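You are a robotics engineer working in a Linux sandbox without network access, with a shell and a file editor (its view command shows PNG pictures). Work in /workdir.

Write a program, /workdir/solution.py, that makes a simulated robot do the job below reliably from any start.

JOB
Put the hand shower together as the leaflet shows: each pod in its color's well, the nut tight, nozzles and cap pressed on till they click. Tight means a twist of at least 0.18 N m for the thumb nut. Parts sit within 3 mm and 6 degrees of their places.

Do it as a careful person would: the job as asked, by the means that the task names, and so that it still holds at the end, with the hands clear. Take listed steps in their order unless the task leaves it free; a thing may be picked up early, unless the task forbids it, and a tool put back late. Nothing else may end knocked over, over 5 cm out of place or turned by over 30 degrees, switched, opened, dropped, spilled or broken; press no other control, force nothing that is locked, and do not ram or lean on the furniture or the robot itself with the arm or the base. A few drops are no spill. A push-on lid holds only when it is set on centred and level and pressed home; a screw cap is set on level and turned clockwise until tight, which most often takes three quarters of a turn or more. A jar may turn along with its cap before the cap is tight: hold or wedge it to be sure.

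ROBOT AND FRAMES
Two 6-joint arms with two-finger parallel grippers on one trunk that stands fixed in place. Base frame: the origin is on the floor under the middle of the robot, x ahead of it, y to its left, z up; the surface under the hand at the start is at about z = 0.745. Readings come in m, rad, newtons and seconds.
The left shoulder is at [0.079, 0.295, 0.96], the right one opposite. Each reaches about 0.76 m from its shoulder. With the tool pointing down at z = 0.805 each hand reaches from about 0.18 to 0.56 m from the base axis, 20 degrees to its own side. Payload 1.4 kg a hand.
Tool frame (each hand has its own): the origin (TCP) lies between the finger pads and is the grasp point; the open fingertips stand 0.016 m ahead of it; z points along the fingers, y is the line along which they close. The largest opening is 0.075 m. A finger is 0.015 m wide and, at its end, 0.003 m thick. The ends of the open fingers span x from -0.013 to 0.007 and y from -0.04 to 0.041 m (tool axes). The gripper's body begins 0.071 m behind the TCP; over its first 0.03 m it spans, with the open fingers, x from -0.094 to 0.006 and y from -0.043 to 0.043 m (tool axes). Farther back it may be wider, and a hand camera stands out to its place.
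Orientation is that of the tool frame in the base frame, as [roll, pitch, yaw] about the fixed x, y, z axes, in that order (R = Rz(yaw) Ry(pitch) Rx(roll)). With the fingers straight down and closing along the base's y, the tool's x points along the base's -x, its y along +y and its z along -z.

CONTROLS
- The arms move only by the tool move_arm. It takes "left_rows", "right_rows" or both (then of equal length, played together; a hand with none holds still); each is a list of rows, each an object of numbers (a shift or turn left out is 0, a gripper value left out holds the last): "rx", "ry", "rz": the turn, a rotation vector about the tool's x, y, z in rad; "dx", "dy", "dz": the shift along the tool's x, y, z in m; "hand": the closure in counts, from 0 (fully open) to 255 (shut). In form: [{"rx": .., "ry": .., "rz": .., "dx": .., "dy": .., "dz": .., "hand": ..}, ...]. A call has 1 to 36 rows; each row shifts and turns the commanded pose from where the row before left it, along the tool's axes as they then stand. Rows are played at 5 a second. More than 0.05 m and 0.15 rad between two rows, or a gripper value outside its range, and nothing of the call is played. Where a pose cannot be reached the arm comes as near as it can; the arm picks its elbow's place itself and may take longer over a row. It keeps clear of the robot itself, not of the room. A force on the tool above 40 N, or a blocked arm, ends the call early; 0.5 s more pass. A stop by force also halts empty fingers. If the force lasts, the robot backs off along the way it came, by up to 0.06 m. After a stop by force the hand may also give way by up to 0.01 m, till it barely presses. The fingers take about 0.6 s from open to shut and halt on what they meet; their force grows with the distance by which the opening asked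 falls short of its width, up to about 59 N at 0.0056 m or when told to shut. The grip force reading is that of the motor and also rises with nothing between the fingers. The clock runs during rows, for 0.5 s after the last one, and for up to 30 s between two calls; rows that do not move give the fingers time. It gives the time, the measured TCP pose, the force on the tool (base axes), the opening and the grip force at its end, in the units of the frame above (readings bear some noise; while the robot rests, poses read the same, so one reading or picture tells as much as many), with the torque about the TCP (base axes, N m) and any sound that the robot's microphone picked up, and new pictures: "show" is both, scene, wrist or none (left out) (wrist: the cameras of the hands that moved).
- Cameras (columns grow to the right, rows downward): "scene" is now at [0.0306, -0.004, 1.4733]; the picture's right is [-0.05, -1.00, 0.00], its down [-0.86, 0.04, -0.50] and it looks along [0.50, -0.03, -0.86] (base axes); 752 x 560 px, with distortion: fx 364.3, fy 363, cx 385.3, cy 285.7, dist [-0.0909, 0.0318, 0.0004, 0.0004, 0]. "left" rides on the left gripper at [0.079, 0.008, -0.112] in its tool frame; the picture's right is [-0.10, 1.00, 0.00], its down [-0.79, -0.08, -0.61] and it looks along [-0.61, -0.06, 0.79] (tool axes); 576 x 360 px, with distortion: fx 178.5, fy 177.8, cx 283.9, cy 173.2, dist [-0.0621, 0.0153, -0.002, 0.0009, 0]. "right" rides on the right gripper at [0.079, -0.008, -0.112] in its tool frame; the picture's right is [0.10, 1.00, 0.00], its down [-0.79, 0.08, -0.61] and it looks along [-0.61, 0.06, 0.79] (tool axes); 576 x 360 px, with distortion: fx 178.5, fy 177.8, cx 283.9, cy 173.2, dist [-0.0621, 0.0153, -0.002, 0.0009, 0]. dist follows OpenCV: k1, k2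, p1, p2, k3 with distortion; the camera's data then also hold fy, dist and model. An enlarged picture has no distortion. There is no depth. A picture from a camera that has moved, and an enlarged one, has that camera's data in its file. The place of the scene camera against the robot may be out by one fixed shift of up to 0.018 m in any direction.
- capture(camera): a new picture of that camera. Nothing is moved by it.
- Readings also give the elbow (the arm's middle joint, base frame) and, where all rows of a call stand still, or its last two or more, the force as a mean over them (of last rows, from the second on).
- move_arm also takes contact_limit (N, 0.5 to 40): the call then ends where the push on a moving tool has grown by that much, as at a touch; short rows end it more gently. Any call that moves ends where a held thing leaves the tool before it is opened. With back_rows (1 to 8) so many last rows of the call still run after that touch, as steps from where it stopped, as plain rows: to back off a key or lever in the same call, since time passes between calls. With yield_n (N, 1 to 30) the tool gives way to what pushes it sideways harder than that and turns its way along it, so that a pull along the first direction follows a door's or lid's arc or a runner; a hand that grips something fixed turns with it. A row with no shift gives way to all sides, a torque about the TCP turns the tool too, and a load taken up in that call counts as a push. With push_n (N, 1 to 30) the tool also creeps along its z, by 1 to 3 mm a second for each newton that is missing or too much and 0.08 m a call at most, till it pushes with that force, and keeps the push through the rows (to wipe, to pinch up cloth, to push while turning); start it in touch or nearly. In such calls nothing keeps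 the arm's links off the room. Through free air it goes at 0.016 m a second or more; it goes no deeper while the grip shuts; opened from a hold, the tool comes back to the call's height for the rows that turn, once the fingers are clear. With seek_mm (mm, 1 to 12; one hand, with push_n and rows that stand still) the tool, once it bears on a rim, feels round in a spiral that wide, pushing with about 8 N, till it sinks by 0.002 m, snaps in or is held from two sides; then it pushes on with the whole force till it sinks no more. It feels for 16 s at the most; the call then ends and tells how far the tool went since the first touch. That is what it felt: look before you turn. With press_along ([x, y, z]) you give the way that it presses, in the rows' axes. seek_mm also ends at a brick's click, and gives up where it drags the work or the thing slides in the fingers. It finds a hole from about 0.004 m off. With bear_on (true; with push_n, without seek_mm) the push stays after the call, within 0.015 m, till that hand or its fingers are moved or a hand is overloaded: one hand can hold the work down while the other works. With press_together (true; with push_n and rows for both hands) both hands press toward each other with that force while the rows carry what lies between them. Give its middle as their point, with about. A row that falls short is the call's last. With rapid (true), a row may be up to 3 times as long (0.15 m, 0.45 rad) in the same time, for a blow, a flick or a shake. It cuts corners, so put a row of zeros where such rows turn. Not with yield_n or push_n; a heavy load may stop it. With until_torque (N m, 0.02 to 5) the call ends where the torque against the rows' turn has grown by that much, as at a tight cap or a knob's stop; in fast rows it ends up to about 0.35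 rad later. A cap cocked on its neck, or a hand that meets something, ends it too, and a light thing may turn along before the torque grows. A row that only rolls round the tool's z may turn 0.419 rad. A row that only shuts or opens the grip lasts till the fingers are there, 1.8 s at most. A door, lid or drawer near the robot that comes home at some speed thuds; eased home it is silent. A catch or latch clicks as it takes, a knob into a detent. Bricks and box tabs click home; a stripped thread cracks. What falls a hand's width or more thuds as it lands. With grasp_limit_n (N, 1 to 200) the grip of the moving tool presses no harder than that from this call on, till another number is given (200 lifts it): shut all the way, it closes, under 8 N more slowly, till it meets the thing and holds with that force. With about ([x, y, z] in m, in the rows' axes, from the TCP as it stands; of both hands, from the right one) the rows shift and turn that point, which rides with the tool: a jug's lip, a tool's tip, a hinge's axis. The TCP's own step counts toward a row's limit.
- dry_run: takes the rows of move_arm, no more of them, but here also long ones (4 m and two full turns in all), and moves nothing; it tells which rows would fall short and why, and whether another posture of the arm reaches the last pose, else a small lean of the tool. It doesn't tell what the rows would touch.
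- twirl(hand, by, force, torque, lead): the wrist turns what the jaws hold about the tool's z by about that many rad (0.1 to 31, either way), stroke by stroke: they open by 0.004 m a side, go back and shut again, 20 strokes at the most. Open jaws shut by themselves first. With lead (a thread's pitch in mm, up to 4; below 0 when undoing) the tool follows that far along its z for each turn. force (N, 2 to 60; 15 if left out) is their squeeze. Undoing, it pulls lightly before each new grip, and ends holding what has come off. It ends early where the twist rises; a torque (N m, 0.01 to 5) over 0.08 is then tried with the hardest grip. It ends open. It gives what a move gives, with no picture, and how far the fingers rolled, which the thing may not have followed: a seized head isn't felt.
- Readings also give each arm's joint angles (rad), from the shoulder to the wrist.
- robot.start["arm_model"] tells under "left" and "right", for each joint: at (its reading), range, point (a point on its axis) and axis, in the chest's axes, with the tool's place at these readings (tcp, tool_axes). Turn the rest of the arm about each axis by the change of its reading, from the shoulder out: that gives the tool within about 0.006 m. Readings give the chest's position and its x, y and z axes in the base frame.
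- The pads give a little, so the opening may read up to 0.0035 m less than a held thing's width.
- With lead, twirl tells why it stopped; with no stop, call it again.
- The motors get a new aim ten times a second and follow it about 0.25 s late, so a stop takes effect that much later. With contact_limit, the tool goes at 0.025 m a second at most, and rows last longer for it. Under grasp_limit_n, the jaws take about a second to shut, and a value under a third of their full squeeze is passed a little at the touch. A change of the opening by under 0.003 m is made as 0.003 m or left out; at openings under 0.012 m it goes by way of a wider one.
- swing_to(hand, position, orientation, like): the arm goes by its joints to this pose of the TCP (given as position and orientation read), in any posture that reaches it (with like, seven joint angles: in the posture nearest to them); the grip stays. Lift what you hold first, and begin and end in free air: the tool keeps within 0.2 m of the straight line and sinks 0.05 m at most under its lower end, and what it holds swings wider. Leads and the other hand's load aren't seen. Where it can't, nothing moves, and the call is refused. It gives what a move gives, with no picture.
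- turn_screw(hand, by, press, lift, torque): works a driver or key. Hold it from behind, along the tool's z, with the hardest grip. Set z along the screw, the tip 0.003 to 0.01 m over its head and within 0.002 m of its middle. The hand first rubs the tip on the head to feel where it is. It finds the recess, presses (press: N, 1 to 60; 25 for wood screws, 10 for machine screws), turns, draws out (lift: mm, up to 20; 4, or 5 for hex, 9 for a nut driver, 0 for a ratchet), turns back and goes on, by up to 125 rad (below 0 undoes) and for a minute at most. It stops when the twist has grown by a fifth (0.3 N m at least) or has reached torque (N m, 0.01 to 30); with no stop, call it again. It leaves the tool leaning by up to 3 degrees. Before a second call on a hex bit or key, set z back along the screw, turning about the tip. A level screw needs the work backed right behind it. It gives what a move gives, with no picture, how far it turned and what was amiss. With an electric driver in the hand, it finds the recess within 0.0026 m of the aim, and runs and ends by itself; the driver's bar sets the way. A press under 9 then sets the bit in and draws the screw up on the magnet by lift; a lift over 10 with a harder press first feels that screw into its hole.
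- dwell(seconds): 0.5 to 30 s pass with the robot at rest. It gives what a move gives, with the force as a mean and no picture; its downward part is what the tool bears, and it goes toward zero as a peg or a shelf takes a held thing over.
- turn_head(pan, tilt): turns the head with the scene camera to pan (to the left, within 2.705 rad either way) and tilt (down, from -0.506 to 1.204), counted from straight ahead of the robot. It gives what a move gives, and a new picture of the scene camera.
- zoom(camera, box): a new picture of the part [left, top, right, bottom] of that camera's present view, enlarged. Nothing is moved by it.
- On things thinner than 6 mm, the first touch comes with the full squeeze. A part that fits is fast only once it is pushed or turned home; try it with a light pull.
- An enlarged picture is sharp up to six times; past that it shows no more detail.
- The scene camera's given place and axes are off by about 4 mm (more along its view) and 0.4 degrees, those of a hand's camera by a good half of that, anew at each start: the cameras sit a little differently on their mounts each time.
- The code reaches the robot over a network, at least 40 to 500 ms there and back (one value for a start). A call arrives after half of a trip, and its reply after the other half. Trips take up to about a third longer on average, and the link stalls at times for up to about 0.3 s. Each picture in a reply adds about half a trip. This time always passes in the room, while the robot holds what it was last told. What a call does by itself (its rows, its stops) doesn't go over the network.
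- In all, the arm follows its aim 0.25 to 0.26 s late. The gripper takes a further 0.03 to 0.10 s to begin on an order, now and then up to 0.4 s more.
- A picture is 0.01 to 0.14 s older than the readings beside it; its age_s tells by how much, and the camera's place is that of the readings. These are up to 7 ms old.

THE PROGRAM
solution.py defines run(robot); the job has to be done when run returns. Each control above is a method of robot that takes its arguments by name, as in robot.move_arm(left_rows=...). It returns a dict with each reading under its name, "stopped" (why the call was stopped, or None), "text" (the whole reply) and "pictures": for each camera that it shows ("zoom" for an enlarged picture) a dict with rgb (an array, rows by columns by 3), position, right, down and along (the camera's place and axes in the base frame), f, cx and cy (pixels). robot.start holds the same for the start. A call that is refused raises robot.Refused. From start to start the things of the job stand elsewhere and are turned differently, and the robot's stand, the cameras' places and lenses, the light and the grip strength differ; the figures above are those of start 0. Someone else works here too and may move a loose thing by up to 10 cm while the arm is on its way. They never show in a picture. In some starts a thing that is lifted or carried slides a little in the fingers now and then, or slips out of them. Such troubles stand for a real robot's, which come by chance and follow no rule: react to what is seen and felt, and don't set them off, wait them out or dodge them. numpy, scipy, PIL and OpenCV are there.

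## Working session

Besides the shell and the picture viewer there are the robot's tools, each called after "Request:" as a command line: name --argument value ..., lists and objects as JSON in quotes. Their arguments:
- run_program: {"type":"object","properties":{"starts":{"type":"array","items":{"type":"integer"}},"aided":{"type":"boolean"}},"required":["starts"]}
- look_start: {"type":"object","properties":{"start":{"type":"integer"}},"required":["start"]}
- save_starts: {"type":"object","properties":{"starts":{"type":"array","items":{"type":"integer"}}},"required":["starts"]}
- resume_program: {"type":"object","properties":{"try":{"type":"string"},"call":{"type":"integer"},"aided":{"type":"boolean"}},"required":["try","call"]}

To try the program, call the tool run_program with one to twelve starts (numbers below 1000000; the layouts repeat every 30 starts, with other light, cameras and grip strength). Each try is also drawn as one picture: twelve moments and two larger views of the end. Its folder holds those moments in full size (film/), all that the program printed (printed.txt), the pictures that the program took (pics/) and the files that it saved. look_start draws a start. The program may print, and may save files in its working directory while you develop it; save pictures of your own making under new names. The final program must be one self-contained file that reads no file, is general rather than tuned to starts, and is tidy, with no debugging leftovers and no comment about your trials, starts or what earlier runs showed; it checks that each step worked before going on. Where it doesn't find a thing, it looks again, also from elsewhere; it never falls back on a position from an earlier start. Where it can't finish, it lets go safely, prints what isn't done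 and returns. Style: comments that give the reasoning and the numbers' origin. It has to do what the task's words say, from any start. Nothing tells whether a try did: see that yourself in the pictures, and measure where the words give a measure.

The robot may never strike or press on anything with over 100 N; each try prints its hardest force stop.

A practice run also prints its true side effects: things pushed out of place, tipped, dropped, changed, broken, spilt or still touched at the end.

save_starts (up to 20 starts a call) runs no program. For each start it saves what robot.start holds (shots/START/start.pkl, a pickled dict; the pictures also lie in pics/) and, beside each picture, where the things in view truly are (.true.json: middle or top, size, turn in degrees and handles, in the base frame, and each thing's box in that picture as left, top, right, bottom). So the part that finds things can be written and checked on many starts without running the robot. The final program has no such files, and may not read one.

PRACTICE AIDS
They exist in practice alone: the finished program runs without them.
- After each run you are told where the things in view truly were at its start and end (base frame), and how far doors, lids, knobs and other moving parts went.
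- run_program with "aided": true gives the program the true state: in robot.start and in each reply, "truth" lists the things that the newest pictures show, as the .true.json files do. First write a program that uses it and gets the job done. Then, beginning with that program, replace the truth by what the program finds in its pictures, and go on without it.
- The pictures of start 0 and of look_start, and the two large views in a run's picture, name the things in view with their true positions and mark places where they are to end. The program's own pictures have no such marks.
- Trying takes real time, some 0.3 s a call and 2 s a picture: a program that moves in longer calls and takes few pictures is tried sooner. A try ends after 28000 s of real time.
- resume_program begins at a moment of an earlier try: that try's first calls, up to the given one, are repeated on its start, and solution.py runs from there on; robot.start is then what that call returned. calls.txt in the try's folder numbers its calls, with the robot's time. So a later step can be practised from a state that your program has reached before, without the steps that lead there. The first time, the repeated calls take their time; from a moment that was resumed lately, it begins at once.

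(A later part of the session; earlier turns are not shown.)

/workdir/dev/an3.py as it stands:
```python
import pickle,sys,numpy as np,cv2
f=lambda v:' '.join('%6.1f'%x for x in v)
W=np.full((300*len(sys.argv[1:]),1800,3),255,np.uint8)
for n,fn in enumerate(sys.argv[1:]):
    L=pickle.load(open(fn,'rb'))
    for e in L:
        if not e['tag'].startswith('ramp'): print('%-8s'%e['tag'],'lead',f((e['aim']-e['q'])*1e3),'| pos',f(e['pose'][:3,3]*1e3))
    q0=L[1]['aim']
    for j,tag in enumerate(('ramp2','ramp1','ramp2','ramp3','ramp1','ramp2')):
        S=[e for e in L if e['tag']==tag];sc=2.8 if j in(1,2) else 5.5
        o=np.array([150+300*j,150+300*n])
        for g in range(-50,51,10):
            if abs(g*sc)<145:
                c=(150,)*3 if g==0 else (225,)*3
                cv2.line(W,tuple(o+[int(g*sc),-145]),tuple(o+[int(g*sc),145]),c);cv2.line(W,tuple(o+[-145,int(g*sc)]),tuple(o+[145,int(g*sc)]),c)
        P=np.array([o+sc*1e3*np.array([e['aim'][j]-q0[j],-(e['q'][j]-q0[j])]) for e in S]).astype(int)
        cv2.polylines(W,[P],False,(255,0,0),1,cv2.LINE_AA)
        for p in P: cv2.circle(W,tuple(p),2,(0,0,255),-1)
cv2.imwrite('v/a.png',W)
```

Request:
run_program --starts '[34,35,41]'

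```text
start 34: the program ran to its end; ended at 130 s after 115 calls; force stops 0; side effects: none; picture: runs/012_start34/film.png
truly, at the start (base frame, m): hand shower body middle [0.559, -0.088, 0.783], turned -96.0 degrees; white filter pod middle [0.447, 0.175, 0.758], turned 75.0 degrees; black filter pod middle [0.347, -0.023, 0.758], turned 151.0 degrees; orange filter pod middle [0.366, 0.034, 0.758], turned 61.0 degrees; spacer ring middle [0.576, 0.172, 0.754], turned -127.0 degrees; spreader plate middle [0.4, 0.288, 0.754], turned -154.0 degrees; rotor middle [0.515, 0.309, 0.752], turned -78.0 degrees; face plate middle [0.571, -0.405, 0.76], turned -28.0 degrees; spray nozzle middle [0.42, 0.083, 0.754], turned -26.0 degrees; spray nozzle middle [0.393, -0.257, 0.754], turned -145.0 degrees; spray nozzle middle [0.4, -0.206, 0.754], turned 70.0 degrees; spray nozzle middle [0.406, -0.332, 0.754], turned 138.0 degrees; thumb nut middle [0.456, -0.246, 0.754], turned 124.0 degrees; center cap middle [0.443, -0.094, 0.752], turned 124.0 degrees
truly, at the end (base frame, m): hand shower body middle [0.559, -0.088, 0.783], turned -96.0 degrees; white filter pod middle [0.447, 0.175, 0.758], turned 75.0 degrees; black filter pod middle [0.347, -0.023, 0.758], turned 151.0 degrees; orange filter pod middle [0.366, 0.034, 0.758], turned 61.0 degrees; spacer ring middle [0.576, 0.172, 0.754], turned -127.0 degrees; spreader plate middle [0.4, 0.288, 0.754], turned -154.0 degrees; rotor middle [0.515, 0.309, 0.752], turned -78.0 degrees; face plate middle [0.571, -0.405, 0.76], turned -28.0 degrees; spray nozzle middle [0.42, 0.083, 0.754], turned -26.0 degrees; spray nozzle middle [0.393, -0.257, 0.754], turned -145.0 degrees; spray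 nozzle middle [0.4, -0.206, 0.754], turned 70.0 degrees; spray nozzle middle [0.406, -0.332, 0.754], turned 138.0 degrees; thumb nut middle [0.456, -0.246, 0.754], turned 124.0 degrees; center cap middle [0.443, -0.094, 0.752], turned 124.0 degrees; glass shade middle [0.42, -0.695, 0.775], turned -73.0 degrees

start 35: the program ran to its end; ended at 133 s after 115 calls; force stops 0; side effects: none; picture: runs/012_start35/film.png
truly, at the start (base frame, m): hand shower body middle [0.466, -0.054, 0.783], turned -99.0 degrees; white filter pod middle [0.358, 0.397, 0.758], turned 104.0 degrees; black filter pod middle [0.262, -0.125, 0.758], turned 135.0 degrees; orange filter pod middle [0.272, 0.378, 0.758], turned -178.0 degrees; spacer ring middle [0.277, 0.124, 0.754], turned 126.0 degrees; spreader plate middle [0.383, 0.272, 0.754], turned 6.0 degrees; rotor middle [0.574, 0.266, 0.752], turned 173.0 degrees; face plate middle [0.544, -0.451, 0.76], turned 84.0 degrees; spray nozzle middle [0.317, -0.047, 0.754], turned 175.0 degrees; spray nozzle middle [0.436, 0.146, 0.754], turned -12.0 degrees; spray nozzle middle [0.327, -0.192, 0.754], turned -35.0 degrees; spray nozzle middle [0.243, -0.429, 0.754], turned -73.0 degrees; thumb nut middle [0.378, -0.222, 0.754], turned 83.0 degrees; center cap middle [0.301, -0.252, 0.752], turned -120.0 degrees; leaflet middle [0.667, -0.038, 0.878], turned -92.0 degrees
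truly, at the end (base frame, m): hand shower body middle [0.466, -0.054, 0.783], turned -99.0 degrees; white filter pod middle [0.358, 0.397, 0.758], turned 104.0 degrees; black filter pod middle [0.262, -0.125, 0.758], turned 135.0 degrees; orange filter pod middle [0.272, 0.378, 0.758], turned -178.0 degrees; spacer ring middle [0.277, 0.124, 0.754], turned 126.0 degrees; spreader plate middle [0.383, 0.272, 0.754], turned 6.0 degrees; rotor middle [0.574, 0.266, 0.752], turned 173.0 degrees; face plate middle [0.544, -0.451, 0.76], turned 84.0 degrees; spray nozzle middle [0.317, -0.047, 0.754], turned 175.0 degrees; spray nozzle middle [0.436, 0.146, 0.754], turned -12.0 degrees; spray nozzle middle [0.327, -0.192, 0.754], turned -35.0 degrees; spray nozzle middle [0.243, -0.429, 0.754], turned -73.0 degrees; thumb nut middle [0.378, -0.222, 0.754], turned 83.0 degrees; center cap middle [0.301, -0.252, 0.752], turned -120.0 degrees; glass shade middle [0.32, -0.695, 0.775], turned -73.0 degrees; glass shade middle [0.495, -0.635, 0.775], turned -90.0 degrees

start 41: the program ran to its end; ended at 102 s after 115 calls; force stops 0; side effects: none; picture: runs/012_start41/film.png
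truly, at the start (base frame, m): hand shower body middle [0.54, -0.004, 0.783], turned -85.0 degrees; white filter pod middle [0.55, 0.426, 0.758], turned 102.0 degrees; black filter pod middle [0.428, -0.062, 0.758], turned 167.0 degrees; orange filter pod middle [0.376, 0.457, 0.758], turned -179.0 degrees; spacer ring middle [0.603, 0.268, 0.754], turned 102.0 degrees; spreader plate middle [0.687, 0.41, 0.754], turned 153.0 degrees; rotor middle [0.42, 0.128, 0.752], turned -116.0 degrees; face plate middle [0.691, -0.272, 0.76], turned -97.0 degrees; spray nozzle middle [0.639, -0.104, 0.754], turned -89.0 degrees; spray nozzle middle [0.358, 0.076, 0.754], turned -108.0 degrees; spray nozzle middle [0.429, -0.277, 0.754], turned -109.0 degrees; spray nozzle middle [0.358, -0.175, 0.754], turned -34.0 degrees; thumb nut middle [0.338, -0.081, 0.754], turned -12.0 degrees; center cap middle [0.408, 0.004, 0.752], turned -176.0 degrees
truly, at the end (base frame, m): hand shower body middle [0.54, -0.004, 0.783], turned -85.0 degrees; white filter pod middle [0.55, 0.426, 0.758], turned 102.0 degrees; black filter pod middle [0.428, -0.062, 0.758], turned 167.0 degrees; orange filter pod middle [0.376, 0.457, 0.758], turned -179.0 degrees; spacer ring middle [0.603, 0.268, 0.754], turned 102.0 degrees; rotor middle [0.42, 0.128, 0.752], turned -116.0 degrees; face plate middle [0.691, -0.272, 0.76], turned -97.0 degrees; spray nozzle middle [0.639, -0.104, 0.754], turned -89.0 degrees; spray nozzle middle [0.358, 0.076, 0.754], turned -108.0 degrees; spray nozzle middle [0.429, -0.277, 0.754], turned -109.0 degrees; spray nozzle middle [0.358, -0.175, 0.754], turned -34.0 degrees; thumb nut middle [0.338, -0.081, 0.754], turned -12.0 degrees; center cap middle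 [0.408, 0.004, 0.752], turned -176.0 degrees; glass shade middle [0.42, -0.595, 0.775], turned -73.0 degrees
```

```bash
cd /workdir && ./py dev/an3.py runs/012_start{34,35,41}/log.pkl
```

```text
arrive   lead    3.8   25.6  -20.4   -3.4    2.2   11.4 | pos  368.2   -0.9  869.7
centre   lead    1.9    5.0   -7.8    2.7   11.7    5.0 | pos  368.7   -0.0  870.3
hold     lead    1.9    5.0   -7.5    2.3   11.7    5.0 | pos  368.7   -0.0  870.4
hold     lead    2.1    5.9   -9.0    3.9   11.7    5.1 | pos  368.8   -0.0  870.4
hold     lead    1.6    5.6   -8.3    3.6   10.7    4.6 | pos  368.8   -0.1  870.4
pulse    lead    0.9    5.0   -7.0    0.3    8.7    5.0 | pos  368.5    0.3  870.6
pulse    lead   -0.3    6.2   -8.9    4.5    6.7    4.3 | pos  368.8   -0.3  870.5
pulse    lead    1.0    5.4   -7.8   -4.3    8.7    5.1 | pos  367.6    1.2  870.8
pulse    lead    0.9    5.1   -7.3    3.6    8.7    5.0 | pos  369.0   -0.2  870.4
arrive   lead   -7.5  -24.4    9.6   -2.4    4.0    9.4 | pos  330.7  249.9  848.6
centre   lead   -4.7   -4.6   -0.7    5.1   -5.4    1.9 | pos  330.4  249.6  848.5
hold     lead   -3.5   -4.6   -0.7    5.0   -3.4    2.0 | pos  330.4  249.6  848.5
hold     lead   -3.5   -4.6   -0.7    5.0   -3.4    2.0 | pos  330.4  249.6  848.5
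hold     lead   -3.2   -4.8   -0.3    5.0   -3.4    2.4 | pos  330.5  249.7  848.5
pulse    lead   -4.0   -3.9   -2.4    4.1   -3.4    1.6 | pos  329.6  249.6  848.4
pulse    lead   -3.7   -4.3   -1.3    8.9   -3.4    1.4 | pos  331.1  249.4  848.3
pulse    lead   -3.5   -4.2   -0.6    0.2   -3.4    2.0 | pos  329.3  249.8  848.8
pulse    lead   -3.4   -3.8   -2.1   10.3   -3.4    2.2 | pos  331.2  249.5  848.2
arrive   lead    3.7   25.4  -20.3   -9.3   -4.7   -9.3 | pos  367.8    0.7  869.9
centre   lead   -0.1    3.6   -6.4   -3.4    1.7   -2.1 | pos  368.2    1.2  870.3
hold     lead   -0.2    4.6   -7.6   -2.1    1.7   -2.2 | pos  368.2    1.1  870.4
hold     lead   -0.2    4.6   -7.6   -2.1    1.7   -2.2 | pos  368.2    1.1  870.4
hold     lead   -0.2    4.6   -7.6   -2.1    1.7   -2.2 | pos  368.2    1.1  870.4
pulse    lead    1.5    3.7   -7.0   -5.3    3.6   -1.1 | pos  368.0    1.9  870.3
pulse    lead    1.3    3.2   -4.2   -3.2    1.7   -2.3 | pos  369.0    1.2  870.6
pulse    lead    1.9    2.8   -1.4   -9.6    3.6   -0.6 | pos  368.4    1.8  871.3
pulse    lead    0.9    4.6   -3.9   -2.9    1.6   -1.7 | pos  369.1    0.9  871.2
arrive   lead   -4.9  -19.8    8.2  -10.6    7.8    9.4 | pos  328.8  250.4  849.9
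centre   lead   -2.1    0.8   -6.1    0.6   -0.4    3.2 | pos  328.0  250.0  849.1
hold     lead   -2.1    0.8   -6.1    0.6   -0.4    3.2 | pos  328.0  250.0  849.1
hold     lead   -2.0    0.6   -5.4    0.1   -0.4    3.3 | pos  328.1  250.0  849.2
hold     lead   -2.0    0.6   -5.4    0.1   -0.4    3.3 | pos  328.1  250.0  849.2
pulse    lead   -2.1    1.0   -5.9    0.3   -0.4    3.2 | pos  328.0  250.0  849.2
pulse    lead   -2.4   -0.1   -4.7    1.1   -0.4    2.9 | pos  328.5  249.8  849.1
pulse    lead   -2.1    0.6   -5.1    1.3   -0.4    3.2 | pos  328.5  249.9  849.2
pulse    lead   -1.5    1.4   -4.3    1.8   -0.4    3.7 | pos  329.0  250.0  849.5
arrive   lead    1.9   21.2  -13.6  -12.3   -2.7  -12.7 | pos  367.4   -0.6  869.7
centre   lead   -2.0    0.4   -0.6   -5.5    3.7   -5.0 | pos  367.8   -0.2  870.3
hold     lead   -1.4    0.0    0.1   -5.9    3.7   -5.4 | pos  368.0   -0.1  870.3
hold     lead   -1.4    0.0    0.1   -5.9    3.7   -5.4 | pos  368.0   -0.1  870.3
hold     lead   -1.6   -0.4    0.8   -6.2    3.7   -5.6 | pos  368.0   -0.2  870.3
pulse    lead   -1.5   -0.3    1.2   -6.6    3.7   -3.5 | pos  368.1   -0.1  870.4
pulse    lead   -0.1    1.7    0.4   -2.3    4.7   -4.1 | pos  369.1   -0.5  870.9
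pulse    lead    0.5    0.7    1.7   -3.6    4.7   -4.5 | pos  369.2   -0.3  870.8
pulse    lead   -0.9    2.1   -0.6   -1.7    3.7   -4.9 | pos  368.9   -0.6  870.8
arrive   lead   -8.8  -25.2   13.5   -9.5    6.2   -1.7 | pos  330.1  248.8  849.4
centre   lead   -5.2   -3.5    2.1   -0.8   -1.9   -8.6 | pos  329.9  248.5  849.5
hold     lead   -4.9   -3.6    1.8   -0.3   -1.9   -8.3 | pos  329.9  248.6  849.4
hold     lead   -4.9   -3.6    1.8   -0.3   -1.9   -8.3 | pos  329.9  248.6  849.4
hold     lead   -5.0   -3.6    1.8   -0.3   -1.9   -7.5 | pos  329.9  248.6  849.4
pulse    lead   -5.7   -5.4    4.1   -3.4   -3.4   -9.2 | pos  329.8  248.6  849.5
pulse    lead   -5.7   -3.8    1.9    1.7   -3.4   -9.1 | pos  330.4  248.5  849.3
pulse    lead   -6.0   -2.3    1.4   -2.9   -3.4   -9.5 | pos  329.3  248.6  849.8
pulse    lead   -5.9   -2.9    0.7    4.0   -3.4   -9.3 | pos  330.6  248.4  849.2
```

View /workdir/v/a.png

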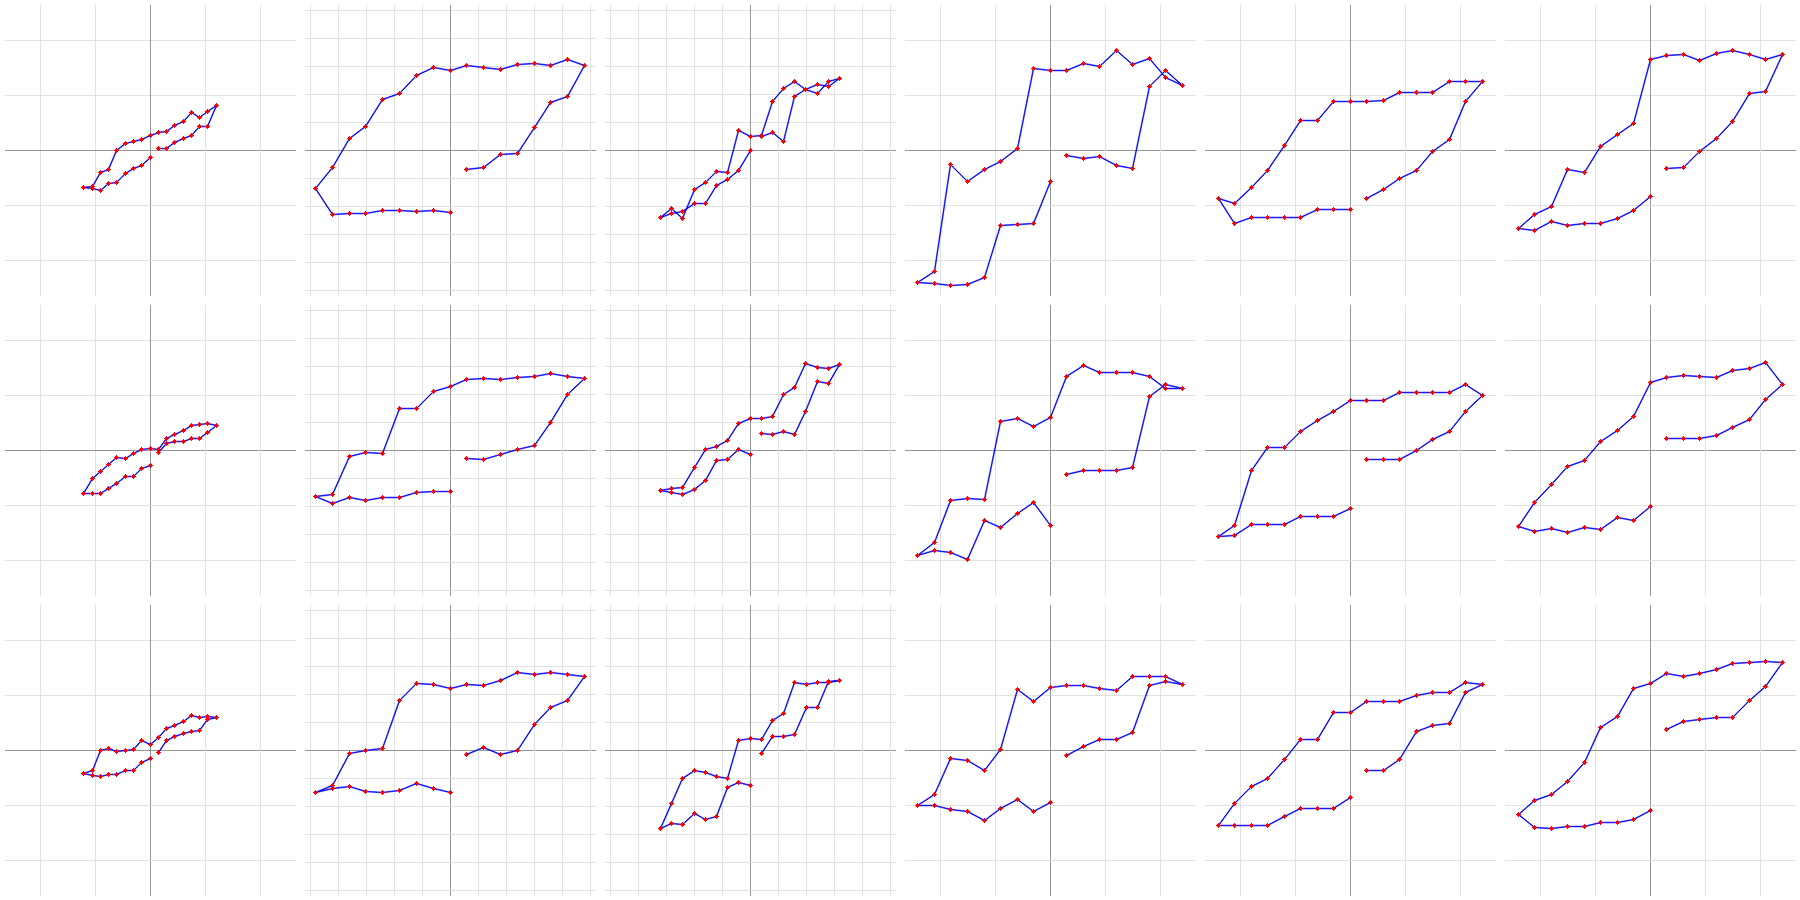

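```bash
cd /workdir && ls && ls parts dev runs && wc -l parts/* dev/*
```

```text
build.py
dev
geo.py
kin.py
mont.py
parts
pics
py
runs
shots
solution.py
src
start0
v
dev:
an1.py
an2.py
an3.py
exp1.py
exp2.py
exp3.py
g_body.py
geo2.py
offplan.py
show.py
trace.py

parts:
10_base.py
20_shapes.py
30_vision.py
40_arm.py
50_hand.py
60_table.py
70_plan.py
80_job.py

runs:
003_start4
004_start4
005_start4
006_start4
007_start4
007_start5
007_start6
008_start5
008_start9
009_start34
009_start35
009_start39
010_start34
010_start35
011_start34
011_start35
012_start34
012_start35
012_start41
   84 parts/10_base.py
  221 parts/20_shapes.py
  170 parts/30_vision.py
  176 parts/40_arm.py
  152 parts/50_hand.py
   39 parts/60_table.py
  128 parts/70_plan.py
  271 parts/80_job.py
    6 dev/an1.py
   12 dev/an2.py
   19 dev/an3.py
   50 dev/exp1.py
   15 dev/exp2.py
   24 dev/exp3.py
   15 dev/g_body.py
   49 dev/geo2.py
   18 dev/offplan.py
   12 dev/show.py
   78 dev/trace.py
 1539 total
```

```bash
cd /workdir && cat parts/10_base.py parts/20_shapes.py parts/30_vision.py
```

```text
"""Assemble the hand shower with two soft, sticky arms."""
import itertools
from dataclasses import dataclass

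import cv2
import numpy as np
from scipy.spatial import ConvexHull
from scipy.spatial.transform import Rotation

MM = 1e-3
DEG = np.pi / 180
UP = np.array([0.0, 0.0, 1.0])
TABLE = 0.745                         # height of the table top, from the task
DOWN = np.diag([-1.0, 1.0, -1.0])     # tool axes with the fingers straight down


class Trouble(Exception):
    """A step did not work; it may be tried again after a fresh look."""


class Hopeless(Exception):
    """The job cannot be finished."""


# ---------------------------------------------------------------- rigid motions

def turn(vector):
    return Rotation.from_rotvec(vector).as_matrix()


def turn_vector(matrix):
    return Rotation.from_matrix(matrix).as_rotvec()


def frame(place=(0, 0, 0), axes=np.eye(3)):
    pose = np.eye(4)
    pose[:3, :3], pose[:3, 3] = axes, place
    return pose


def inverse(pose):
    return frame(-pose[:3, :3].T @ pose[:3, 3], pose[:3, :3].T)


def apply(pose, points):
    return np.asarray(points) @ pose[:3, :3].T + pose[:3, 3]


def shifted(poses, shift):
    poses = np.array(poses)
    poses[..., :3, 3] += shift
    return poses


def nudged(pose, x):
    """A pose shifted by x[:3] and turned about its origin by x[3:], both in its parent's axes."""
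    return frame(pose[:3, 3] + x[:3], turn(x[3:]) @ pose[:3, :3])


def standing(xy, yaw=0.0, height=0.0):
    """Pose of an upright thing whose foot is `height` above the table."""
    return frame((xy[0], xy[1], TABLE + height), turn(UP * yaw))


def ray(angle):
    return np.array([np.cos(angle), np.sin(angle)])


def bearing(vector):
    return float(np.arctan2(vector[1], vector[0]))


def wrap(angle, period=2 * np.pi):
    return (angle + period / 2) % period - period / 2


def lean(pose):
    """Angle between a pose's z axis and the vertical."""
    return float(np.arccos(np.clip(pose[2, 2], -1, 1)))


def norm(vector):
    return float(np.linalg.norm(vector))


# ---------------------------------------------------------------- the parts' shapes

class Shape:
    """Edges that a camera can see on a thing, and the solids that hide edges.

    Given in mm, z up from the thing's foot. tubes: (x, y, inner r, outer r, z0, z1);
    circles: (x, y, r, z); lines: two ends; rods, whose outlines are edges: two ends (x, y, z, r).
    """

    def __init__(self, tubes=(), circles=(), rods=(), lines=()):
        self.tubes = np.array(tubes, float).reshape(-1, 6)
        self.circles = np.array(circles, float).reshape(-1, 4)
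        self.rods = np.array(rods, float).reshape(-1, 2, 4)
        self.lines = np.array(lines, float).reshape(-1, 2, 3)

    def __add__(self, other):
        return Shape(*(np.concatenate([getattr(self, field), getattr(other, field)])
                       for field in ('tubes', 'circles', 'rods', 'lines')))

    def moved(self, x, y, z):
        return Shape(self.tubes + (x, y, 0, 0, z, z), self.circles + (x, y, 0, z),
                     self.rods + (x, y, z, 0), self.lines + (x, y, z))

    def skin(self):
        """Points (m) round the tubes' rims."""
        return np.array([(*((x, y) + outer * ray(angle)), z) for x, y, _, outer, *ends in self.tubes
                         for angle in np.linspace(0, 2 * np.pi, 4 + int(outer / 3), endpoint=False)
                         for z in ends]) * MM

    def edges(self, eye):
        """Points (m) and directions along the edges that are in sight from `eye`."""
        points, directions = [], []
        for x, y, radius, z in self.circles:
            count = int(np.clip(6 * radius, 10, 170))
            round_ = ray(np.arange(count) * 2 * np.pi / count).T
            points.append(np.c_[(x, y) + radius * round_, np.full(count, z)])
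            directions.append(np.c_[-round_[:, 1], round_[:, 0], np.zeros(count)])
        lines = list(self.lines)
        for rod in self.rods:
            ends, radii = rod[:, :3], rod[:, 3:]
            axis = (ends[1] - ends[0]) / norm(ends[1] - ends[0])
            side = np.cross(axis, eye / MM - ends[0])
            if norm(side) > 1.2 * radii.max():
                forward = radii.mean() / norm(side)
                side /= norm(side)
                for aside in np.sqrt(1 - forward ** 2) * np.array([1, -1]):
                    lines.append(ends + radii * (forward * np.cross(side, axis) + aside * side))
        for start, end in lines:
            count = max(2, int(norm(end - start) / 1.6))
            points.append(start + (np.arange(count)[:, None] + 0.5) / count * (end - start))
            directions.append(np.tile((end - start) / norm(end - start), (count, 1)))
        points, directions = np.vstack(points) * MM, np.vstack(directions)
        seen = ~self.hides(eye, points)
        return points[seen], directions[seen]

    def hides(self, eye, points, grow=-0.2):
        """Which points lie behind a solid; it is shrunk a little so as not to hide its own edges."""
        points, sight = points / MM, (eye - points) / MM
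        rise = np.where(np.abs(sight[:, 2]) < 1e-6, 1e-6, sight[:, 2])
        flat = sight[:, :2]
        hidden = np.zeros(len(points), bool)
        for x, y, inner, outer, z0, z1 in self.tubes:
            ends = (np.array([[z0 - grow], [z1 + grow]]) - points[:, 2]) / rise
            enter, leave = np.maximum(ends.min(0), 0), np.minimum(ends.max(0), 1)
            offset = points[:, :2] - (x, y)
            nearest = -(offset * flat).sum(1) / ((flat * flat).sum(1) + 1e-9)
            along = np.array([np.clip(nearest, enter, np.maximum(enter, leave)), enter, leave])
            radius = np.linalg.norm(offset + along[..., None] * flat, axis=2)
            hidden |= (leave > enter) & (radius[0] < outer + grow) & (radius.max(0) > inner - grow)
        return hidden


def wall(radius, z0, z1):
    return [((0, 0, z0, radius), (0, 0, z1, radius))]


def square(half, z):
    corners = [(half, half, z), (-half, half, z), (-half, -half, z), (half, -half, z)]
    return [(corners[i - 1], corners[i]) for i in range(4)]


# Sizes in mm, measured by fitting these shapes to enlarged pictures of the parts.
# The body's x axis runs along its handle.
FLOOR, WELL_TOP, RIM, POST_TOP, ROD_TOP = 6.0, 12.5, 22.0, 64.0, 76.0
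WELLS = [28 * ray(angle * DEG) for angle in (90, 210, 330)]
HOLES = [35 * ray(angle * DEG) for angle in (0, 90, 180, 270)]

BODY = Shape(
    tubes=[(0, 0, 50.3, 54.75, 0, RIM), (0, 0, 0, 54.75, 0, FLOOR), (0, 0, 0, 4.2, 0, POST_TOP),
           (0, 0, 0, 3, 0, ROD_TOP - 1)] + [(x, y, 14.7, 17.1, FLOOR, WELL_TOP) for x, y in WELLS]
    + [(x, 0, 0, 9.5, 0, 22) for x in range(65, 200, 16)],
    circles=[(0, 0, 54.75, RIM), (0, 0, 51, RIM), (0, 0, 50, FLOOR), (0, 0, 54.75, 3.4),
             (0, 0, 2, ROD_TOP)]
    + [(x, y, r, z) for x, y in WELLS
       for r, z in ((17.1, WELL_TOP), (15.55, WELL_TOP), (17.1, FLOOR), (14.4, FLOOR))],
    rods=wall(3, POST_TOP, ROD_TOP - 2) + [((95, 0, 10.5, 11.5), (185, 0, 10.5, 11.5))],
    lines=square(4, POST_TOP)
    + [((x, y, FLOOR), (x, y, POST_TOP)) for x in (-4, 4) for y in (-4, 4)])
POD = Shape(tubes=[(0, 0, 0, 14, 0, 26)], circles=[(0, 0, 14, 26), (0, 0, 14, 0)],
            rods=wall(14, 0, 26))
RING = Shape(tubes=[(0, 0, 45.5, 55, 5, 19), (0, 0, 45.5, 49.5, 0, 19)],
             circles=[(0, 0, 55, 19), (0, 0, 45.5, 19), (0, 0, 55, 5), (0, 0, 45.5, 0)],
             rods=wall(55, 5, 19))
SPREADER = Shape(tubes=[(0, 0, 6.2, 44.5, 0, 3), (0, 0, 6.2, 9.6, 0, 17)],
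                 circles=[(0, 0, 44.5, 3), (0, 0, 9.6, 17), (0, 0, 6.2, 17), (0, 0, 9.6, 3)],
                 rods=wall(9.6, 3, 17))
ROTOR = Shape(tubes=[(0, 0, 10.4, 23.6, 0, 13)],
              circles=[(0, 0, 23.6, 13), (0, 0, 13.6, 13), (0, 0, 10.4, 13), (0, 0, 23.6, 0),
                       (0, 0, 10.4, 0)],
              rods=wall(23.6, 0, 13))
FACE = Shape(tubes=[(0, 0, 0, 55, 0, 17), (0, 0, 0, 54, 0, 18), (0, 0, 0, 13, 0, 29.5)],
             circles=[(0, 0, 54, 18), (0, 0, 55, 0), (0, 0, 13, 29.5), (0, 0, 13, 18)]
             + [(x, y, 9, 18) for x, y in HOLES],
             rods=wall(55, 0, 17), lines=square(4.25, 29.5))
NUT = Shape(tubes=[(0, 0, 0, 13.3, 0, 12), (0, 0, 0, 8, 0, 18)],
            circles=[(0, 0, 13.3, 12), (0, 0, 13.3, 0), (0, 0, 8, 18), (0, 0, 8, 12),
                     (0, 0, 3.3, 18)],
            rods=wall(13.3, 0, 12))
NOZZLE = Shape(tubes=[(0, 0, 0, 11, 6, 15), (0, 0, 0, 8, 0, 16)],
               circles=[(0, 0, 11, 15), (0, 0, 11, 6)], rods=wall(11, 6, 15))
CAP = Shape(tubes=[(0, 0, 0, 12.5, 0, 11.5)], circles=[(0, 0, 12.5, 11.5), (0, 0, 12.5, 0)],
            rods=wall(12.5, 0, 11.5))


@dataclass(frozen=True)
class Kind:
    """What is known of a sort of part; lengths in mm."""
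    name: str
    shape: Shape
    radius: float        # of its footprint
    height: float
    width: float         # between the pads
    tip: float           # height of the fingertips above its foot when it is gripped
    seat: float = 0.0    # height of its foot above the table once it is fitted
    entries: tuple = ()  # heights above the seat at which it passes into something narrow
    offset: float = 0.0  # from its axis to where it is gripped


SHOWER = Kind('body', BODY, 55, ROD_TOP, 8, 30)
PODS = [Kind(colour + ' pod', POD, 14, 26, 28, 12, FLOOR, (WELL_TOP - FLOOR,))
        for colour in ('white', 'black', 'orange')]
SPACER = Kind('spacer ring', RING, 55, 19, 9.5, 8, RIM - 5, (5,), 50.25)
PLATE = Kind('spreader plate', SPREADER, 44.5, 17, 19.2, 6, 32, (POST_TOP - 32,))
WHEEL = Kind('rotor', ROTOR, 23.6, 13, 47.2, 3, 35, (14,))
FRONT = Kind('face plate', FACE, 55, 29.5, 26, 20.5, 36, (26, 14))
THUMB = Kind('thumb nut', NUT, 13.6, 18, 26.6, 3, 65.5, (10.5,))
SPRAY = Kind('nozzle', NOZZLE, 11, 17, 22, 8, 48, (6,))
COVER = Kind('cap', CAP, 12.5, 15, 25, 2.5, 77.5, (6,))


class Part:
    """A loose part, or the body: where it stands and, once fitted, where in the body."""

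    def __init__(self, kind, xy, yaw=0.0):
        self.kind, self.xy, self.yaw = kind, np.array(xy, float), yaw
        self.shape = kind.shape
        self.slot = None
        self.doubt = 9 * MM    # of its place: the scene camera's error, from the task

    @property
    def pose(self):
        return standing(self.xy, self.yaw)


class Fingers:
    """The two fingers at a given opening, in the tool frame (mm).

    Each is a triangular plate, 3 mm thick at its tip. The outline was triangulated from the
    hand camera at several openings. Rows: z, x of the edge toward the camera, x of the far
    edge, thickness.
    """
    SECTIONS = np.array([(15.5, 6.5, 5, 2.5), (12, 6.8, -2.5, 3), (-14, 8.3, -28, 7),
                         (-45, 10, -58, 17), (-66, 11, -94, 25)])

    def __init__(self, opening):
        self.half = opening / MM / 2

    def corners(self, side, sections=SECTIONS):
        return np.array([(x, side * (self.half + y), z) for z, near, far, thick in sections
                         for x in (near, far) for y in (0, thick)]) * MM

    def pieces(self):
        """Corner points of convex pieces; the last is the gripper's body (from the task)."""
        body = np.array(list(itertools.product((-94, 10), (-62, 62), (-66, -100)))) * MM
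        return [self.corners(side, self.SECTIONS[rows]) for side in (1, -1)
                for rows in (slice(0, 3), slice(2, 5))] + [body]

    def hides(self, eye, points):
        hidden = np.zeros(len(points), bool)
        for piece in self.pieces():
            planes = ConvexHull(piece).equations
            outside = points @ planes[:, :3].T + planes[:, 3]
            rate = (eye - points) @ planes[:, :3].T
            crossing = -outside / np.where(np.abs(rate) < 1e-9, 1e-9, rate)
            enter = np.where(rate < 0, crossing, 0).max(1).clip(0)
            hidden |= enter < np.where(rate >= 0, crossing, 1).min(1).clip(max=1)
        return hidden

    def outline(self):
        """The edges by which the open fingers stand out against the table."""
        lines = []
        for side in (1, -1):
            outer = [(near, side * (self.half + thick), z) for z, near, _, thick in self.SECTIONS]
            inner = [(far, side * self.half, z) for z, _, far, _ in self.SECTIONS]
            end = (outer[0][0], side * (self.half + 0.4), outer[0][2])
            lines += [(outer[0], outer[2]), (outer[2], outer[3]), (outer[0], end), (end, inner[1]),
                      (inner[1], inner[2])]
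        return Shape(lines=lines)

    def skin(self, camera):
        """Points over the hand's underside, the camera's housing included, for clearances."""
        z = np.r_[15.5, 12, np.arange(6, -67, -8)]
        near, far, thick = (np.interp(-z, -self.SECTIONS[:, 0], self.SECTIONS[:, i])
                            for i in (1, 2, 3))
        points = [np.c_[near + share * (far - near), side * (self.half + out * thick), z]
                  for side in (1, -1) for share in (0, 0.33, 0.67, 1) for out in (0, 1)]
        points.append([(x, y, -68) for x in np.linspace(-94, 6, 6) for y in np.linspace(-43, 43, 5)])
        housing = np.array(list(itertools.product((-13, 0, 13), (-13, 0, 13), (-26, 0)))) * MM
        return np.vstack([np.vstack(points) * MM, apply(camera, housing)])


# ---------------------------------------------------------------- fitting shapes to pictures

@dataclass
class Match:
    """Result of a fit: the unknowns, their covariance, and the share of edges that were found."""
    x: np.ndarray
    cov: np.ndarray
    quality: float
    count: int


class Lens:
    """A camera's place (as given) and its projection."""

    def __init__(self, data):
        axes = np.c_[data['right'], data['down'], data['along']]
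        self.pose = frame(data['position'], Rotation.from_matrix(axes).as_matrix())
        self.focal = np.array([data['f'], data.get('fy', data['f'])])
        self.centre = np.array([data['cx'], data['cy']])
        self.bend = np.array(data.get('dist', np.zeros(5)))[:2]
        self.size = np.array(data['rgb'].shape[1::-1])

    def project(self, points):
        """Pixels of points given in the camera's frame."""
        flat = points[..., :2] / np.maximum(points[..., 2:], 0.01)
        spread = np.minimum((flat * flat).sum(-1, keepdims=True), 4)
        return self.centre + flat * self.focal * (1 + spread * (self.bend[0] + self.bend[1] * spread))

    def inside(self, pixels, border=3):
        return ((pixels > border) & (pixels < self.size - 1 - border)).all(-1)

    def box(self, points):
        """Zoom box round points (camera frame): the picture's shape, six times at the most."""
        pixels = self.project(points)
        low, high = pixels.min(0), pixels.max(0)
        size = self.size * np.clip(((high - low) / self.size).max(), 1 / 6, 0.98)
        corner = np.clip((low + high - size) / 2, 0, self.size - size)
        return [float(value) for value in (*corner, *(corner + size))]


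class Picture(Lens):
    """A picture with its edge maps."""

    def __init__(self, data):
        super().__init__(data)
        self.rgb = np.asarray(data['rgb'], np.float32)
        smooth = cv2.GaussianBlur(self.rgb, (0, 0), 1.0)
        self.slopes = [cv2.Sobel(smooth, cv2.CV_32F, 1 - axis, axis, scale=1 / 8) for axis in (0, 1)]
        xx, yy, xy = ((self.slopes[a] * self.slopes[b]).sum(2) for a, b in ((0, 0), (1, 1), (0, 1)))
        # Most pixels show flat surfaces, so the typical slope measures the grain.
        self.faint = max(1.5, 2.2 * float(np.sqrt(np.percentile(xx + yy, 40))))
        # Edge direction as a doubled angle; its length saturates at 1 for clear edges.
        self.grain = np.dstack([xx - yy, 2 * xy]) / (xx + yy + (1.5 * self.faint) ** 2)[..., None]

    @staticmethod
    def sample(image, pixels):
        pixels = pixels.astype(np.float32).reshape(len(pixels), -1, 2)
        return cv2.remap(image, pixels[..., 0], pixels[..., 1], cv2.INTER_LINEAR,
                         borderMode=cv2.BORDER_REPLICATE)

    def trace(self, pose, points, directions):
        """Pixels of edge points and the edges' normals in the picture."""
        pixels = self.project(apply(pose, points))
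        tangent = self.project(apply(pose, points + 0.1 * MM * directions)) - pixels
        tangent /= np.linalg.norm(tangent, axis=1, keepdims=True) + 1e-12
        return pixels, np.c_[tangent[:, 1], -tangent[:, 0]]

    def shifts(self, pixels, normals, reach, grain, count):
        """The shifts of up to `reach` pixels under which most edges line up, with their scores."""
        doubled = np.c_[normals[:, 0] ** 2 - normals[:, 1] ** 2, 2 * normals[:, 0] * normals[:, 1]]
        cells = np.round(pixels).astype(int)
        low, high = cells.min(0), cells.max(0) + 1
        template = np.zeros((high[1] - low[1], high[0] - low[0], 2), np.float32)
        np.add.at(template, (cells[:, 1] - low[1], cells[:, 0] - low[0]), doubled / len(cells))
        padded = np.pad(grain, ((reach, reach), (reach, reach), (0, 0)))
        window = padded[low[1]:high[1] + 2 * reach, low[0]:high[0] + 2 * reach]
        score = cv2.GaussianBlur(cv2.matchTemplate(window, template, cv2.TM_CCORR), (0, 0), 1.0)
        rows, columns = np.nonzero(score >= cv2.dilate(score, np.ones((7, 7))))
        best = np.argsort(-score[rows, columns])[:count]
        return [(score[rows[i], columns[i]], np.array([columns[i], rows[i]]) - reach) for i in best]

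    def nearest_edges(self, pixels, normals, reach):
        """Offset along each normal to the likeliest edge within `reach`, and its clearness (0..1)."""
        steps = np.arange(-reach - 0.5, reach + 0.6, 0.5)
        line = pixels[:, None] + steps[:, None] * normals[:, None]
        across, down = (self.sample(slope, line) for slope in self.slopes)
        nx, ny = normals[:, 0, None, None], normals[:, 1, None, None]
        slope = np.linalg.norm(across * nx + down * ny, axis=2)
        askew = np.linalg.norm(across * ny - down * nx, axis=2)
        clear = slope ** 2 / (slope ** 2 + 3 * askew ** 2 + self.faint ** 2)
        peak = (slope[:, 1:-1] >= slope[:, :-2]) & (slope[:, 1:-1] > slope[:, 2:])
        merit = peak * (clear * slope ** 0.25 * np.exp(-(steps / reach) ** 2))[:, 1:-1]
        row, best = np.arange(len(pixels)), merit.argmax(1) + 1
        before, top, after = slope[row, best - 1], slope[row, best], slope[row, best + 1]
        between = 0.25 * (before - after) / np.minimum(before - 2 * top + after, -1e-6)
        return steps[best] + between.clip(-0.5, 0.5), clear[row, best] * (merit.max(1) > 0)

    def fit(self, shape, pose_of, cov, hidden=None, blind=None, starts=3):
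        """Fit a shape to the picture.

        pose_of(x) is the shape's pose in the camera's frame for the unknowns x, which are
        expected near 0 with covariance `cov`. hidden(pose, points) tells which edge points other
        things cover; `blind` marks pixels whose edges belong to other things.
        """
        prior = np.linalg.inv(cov)
        sigma = np.sqrt(np.diag(cov))
        blind = np.zeros(self.size[::-1], np.float32) if blind is None else blind

        def edges(x, border=3):
            pose = pose_of(x)
            points, directions = shape.edges(inverse(pose)[:3, 3])
            pixels, normals = self.trace(pose, points, directions)
            keep = self.inside(pixels, border)
            if hidden is not None:
                keep &= ~hidden(pose, points)
            return points[keep], pixels[keep], normals[keep]

        def motion(x, points):
            """How the pixels move with each unknown: points x 2 x unknowns."""
            here = self.project(apply(pose_of(x), points))
            return np.dstack([self.project(apply(pose_of(x + step), points)) - here
                              for step in np.diag(sigma * 0.01)]) / (sigma * 0.01)

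        def refine(x):
            for reach in (5, 3.5, 2.5, 2):
                points, pixels, normals = edges(x)
                if len(points) < 12:
                    return Match(x, cov, 0.0, 0)
                offset, clear = self.nearest_edges(pixels, normals, reach)
                usable = self.sample(blind, pixels + offset[:, None] * normals)[:, 0] < 0.5
                rates = np.einsum('pk,pku->pu', normals, motion(x, points))
                step = np.zeros(len(x))
                for _ in range(4):
                    miss = offset - rates @ step
                    # Neighbouring edge points err alike, so each counts as if good to 1.3 px only.
                    weight = usable * clear / (1 + (miss / (0.35 * reach)) ** 2) ** 2 / 1.3 ** 2
                    normal = prior + (rates.T * weight) @ rates
                    step = np.linalg.solve(normal, (rates.T * weight) @ offset - prior @ x)
                x = x + step
            found = (usable * clear * np.exp(-(miss / 1.2) ** 2)).sum()
            return Match(x, np.linalg.inv(normal), found / max(usable.sum(), 12), int(usable.sum()))

        zero = np.zeros(len(cov))
        points, pixels, normals = edges(zero)
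        if len(points) < 12:
            return Match(zero, cov, 0.0, 0)
        # Coarse search: over shifts in the picture, at several distances from the camera.
        middle = points.mean(0, keepdims=True)
        moves = motion(zero, middle)[0]
        depth = np.array([norm(apply(pose_of(step), middle)) - norm(apply(pose_of(zero), middle))
                          for step in np.diag(sigma * 0.01)]) / (sigma * 0.01)
        view = np.vstack([moves, depth])
        spread = view @ cov @ view.T
        gain = cov @ view.T @ np.linalg.inv(spread)
        reach = int(np.clip(3.5 * np.sqrt(np.linalg.eigvalsh(spread[:2, :2]).max()), 4, 130))
        depth_step = 3.0 * norm(apply(pose_of(zero), middle)) / np.ptp(pixels, axis=0).max() * 1.5
        layers = int(min(3, round(2.5 * np.sqrt(spread[2, 2]) / depth_step)))
        grain = self.grain * (1 - blind[..., None])
        guesses = []
        for distance in depth_step * np.arange(-layers, layers + 1):
            _, pixels, normals = edges(gain @ (0, 0, distance))
            if len(pixels) >= 12:
                for score, shift in self.shifts(pixels, normals, reach, grain, starts):
                    guess = gain @ (*shift, distance)
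                    guesses.append((score - 0.004 * guess @ prior @ guess, guess))
        guesses.sort(key=lambda item: -item[0])
        matches = [refine(guess) for _, guess in guesses[:starts]]
        return max(matches, key=lambda match: match.quality - 0.003 * match.x @ prior @ match.x)
```

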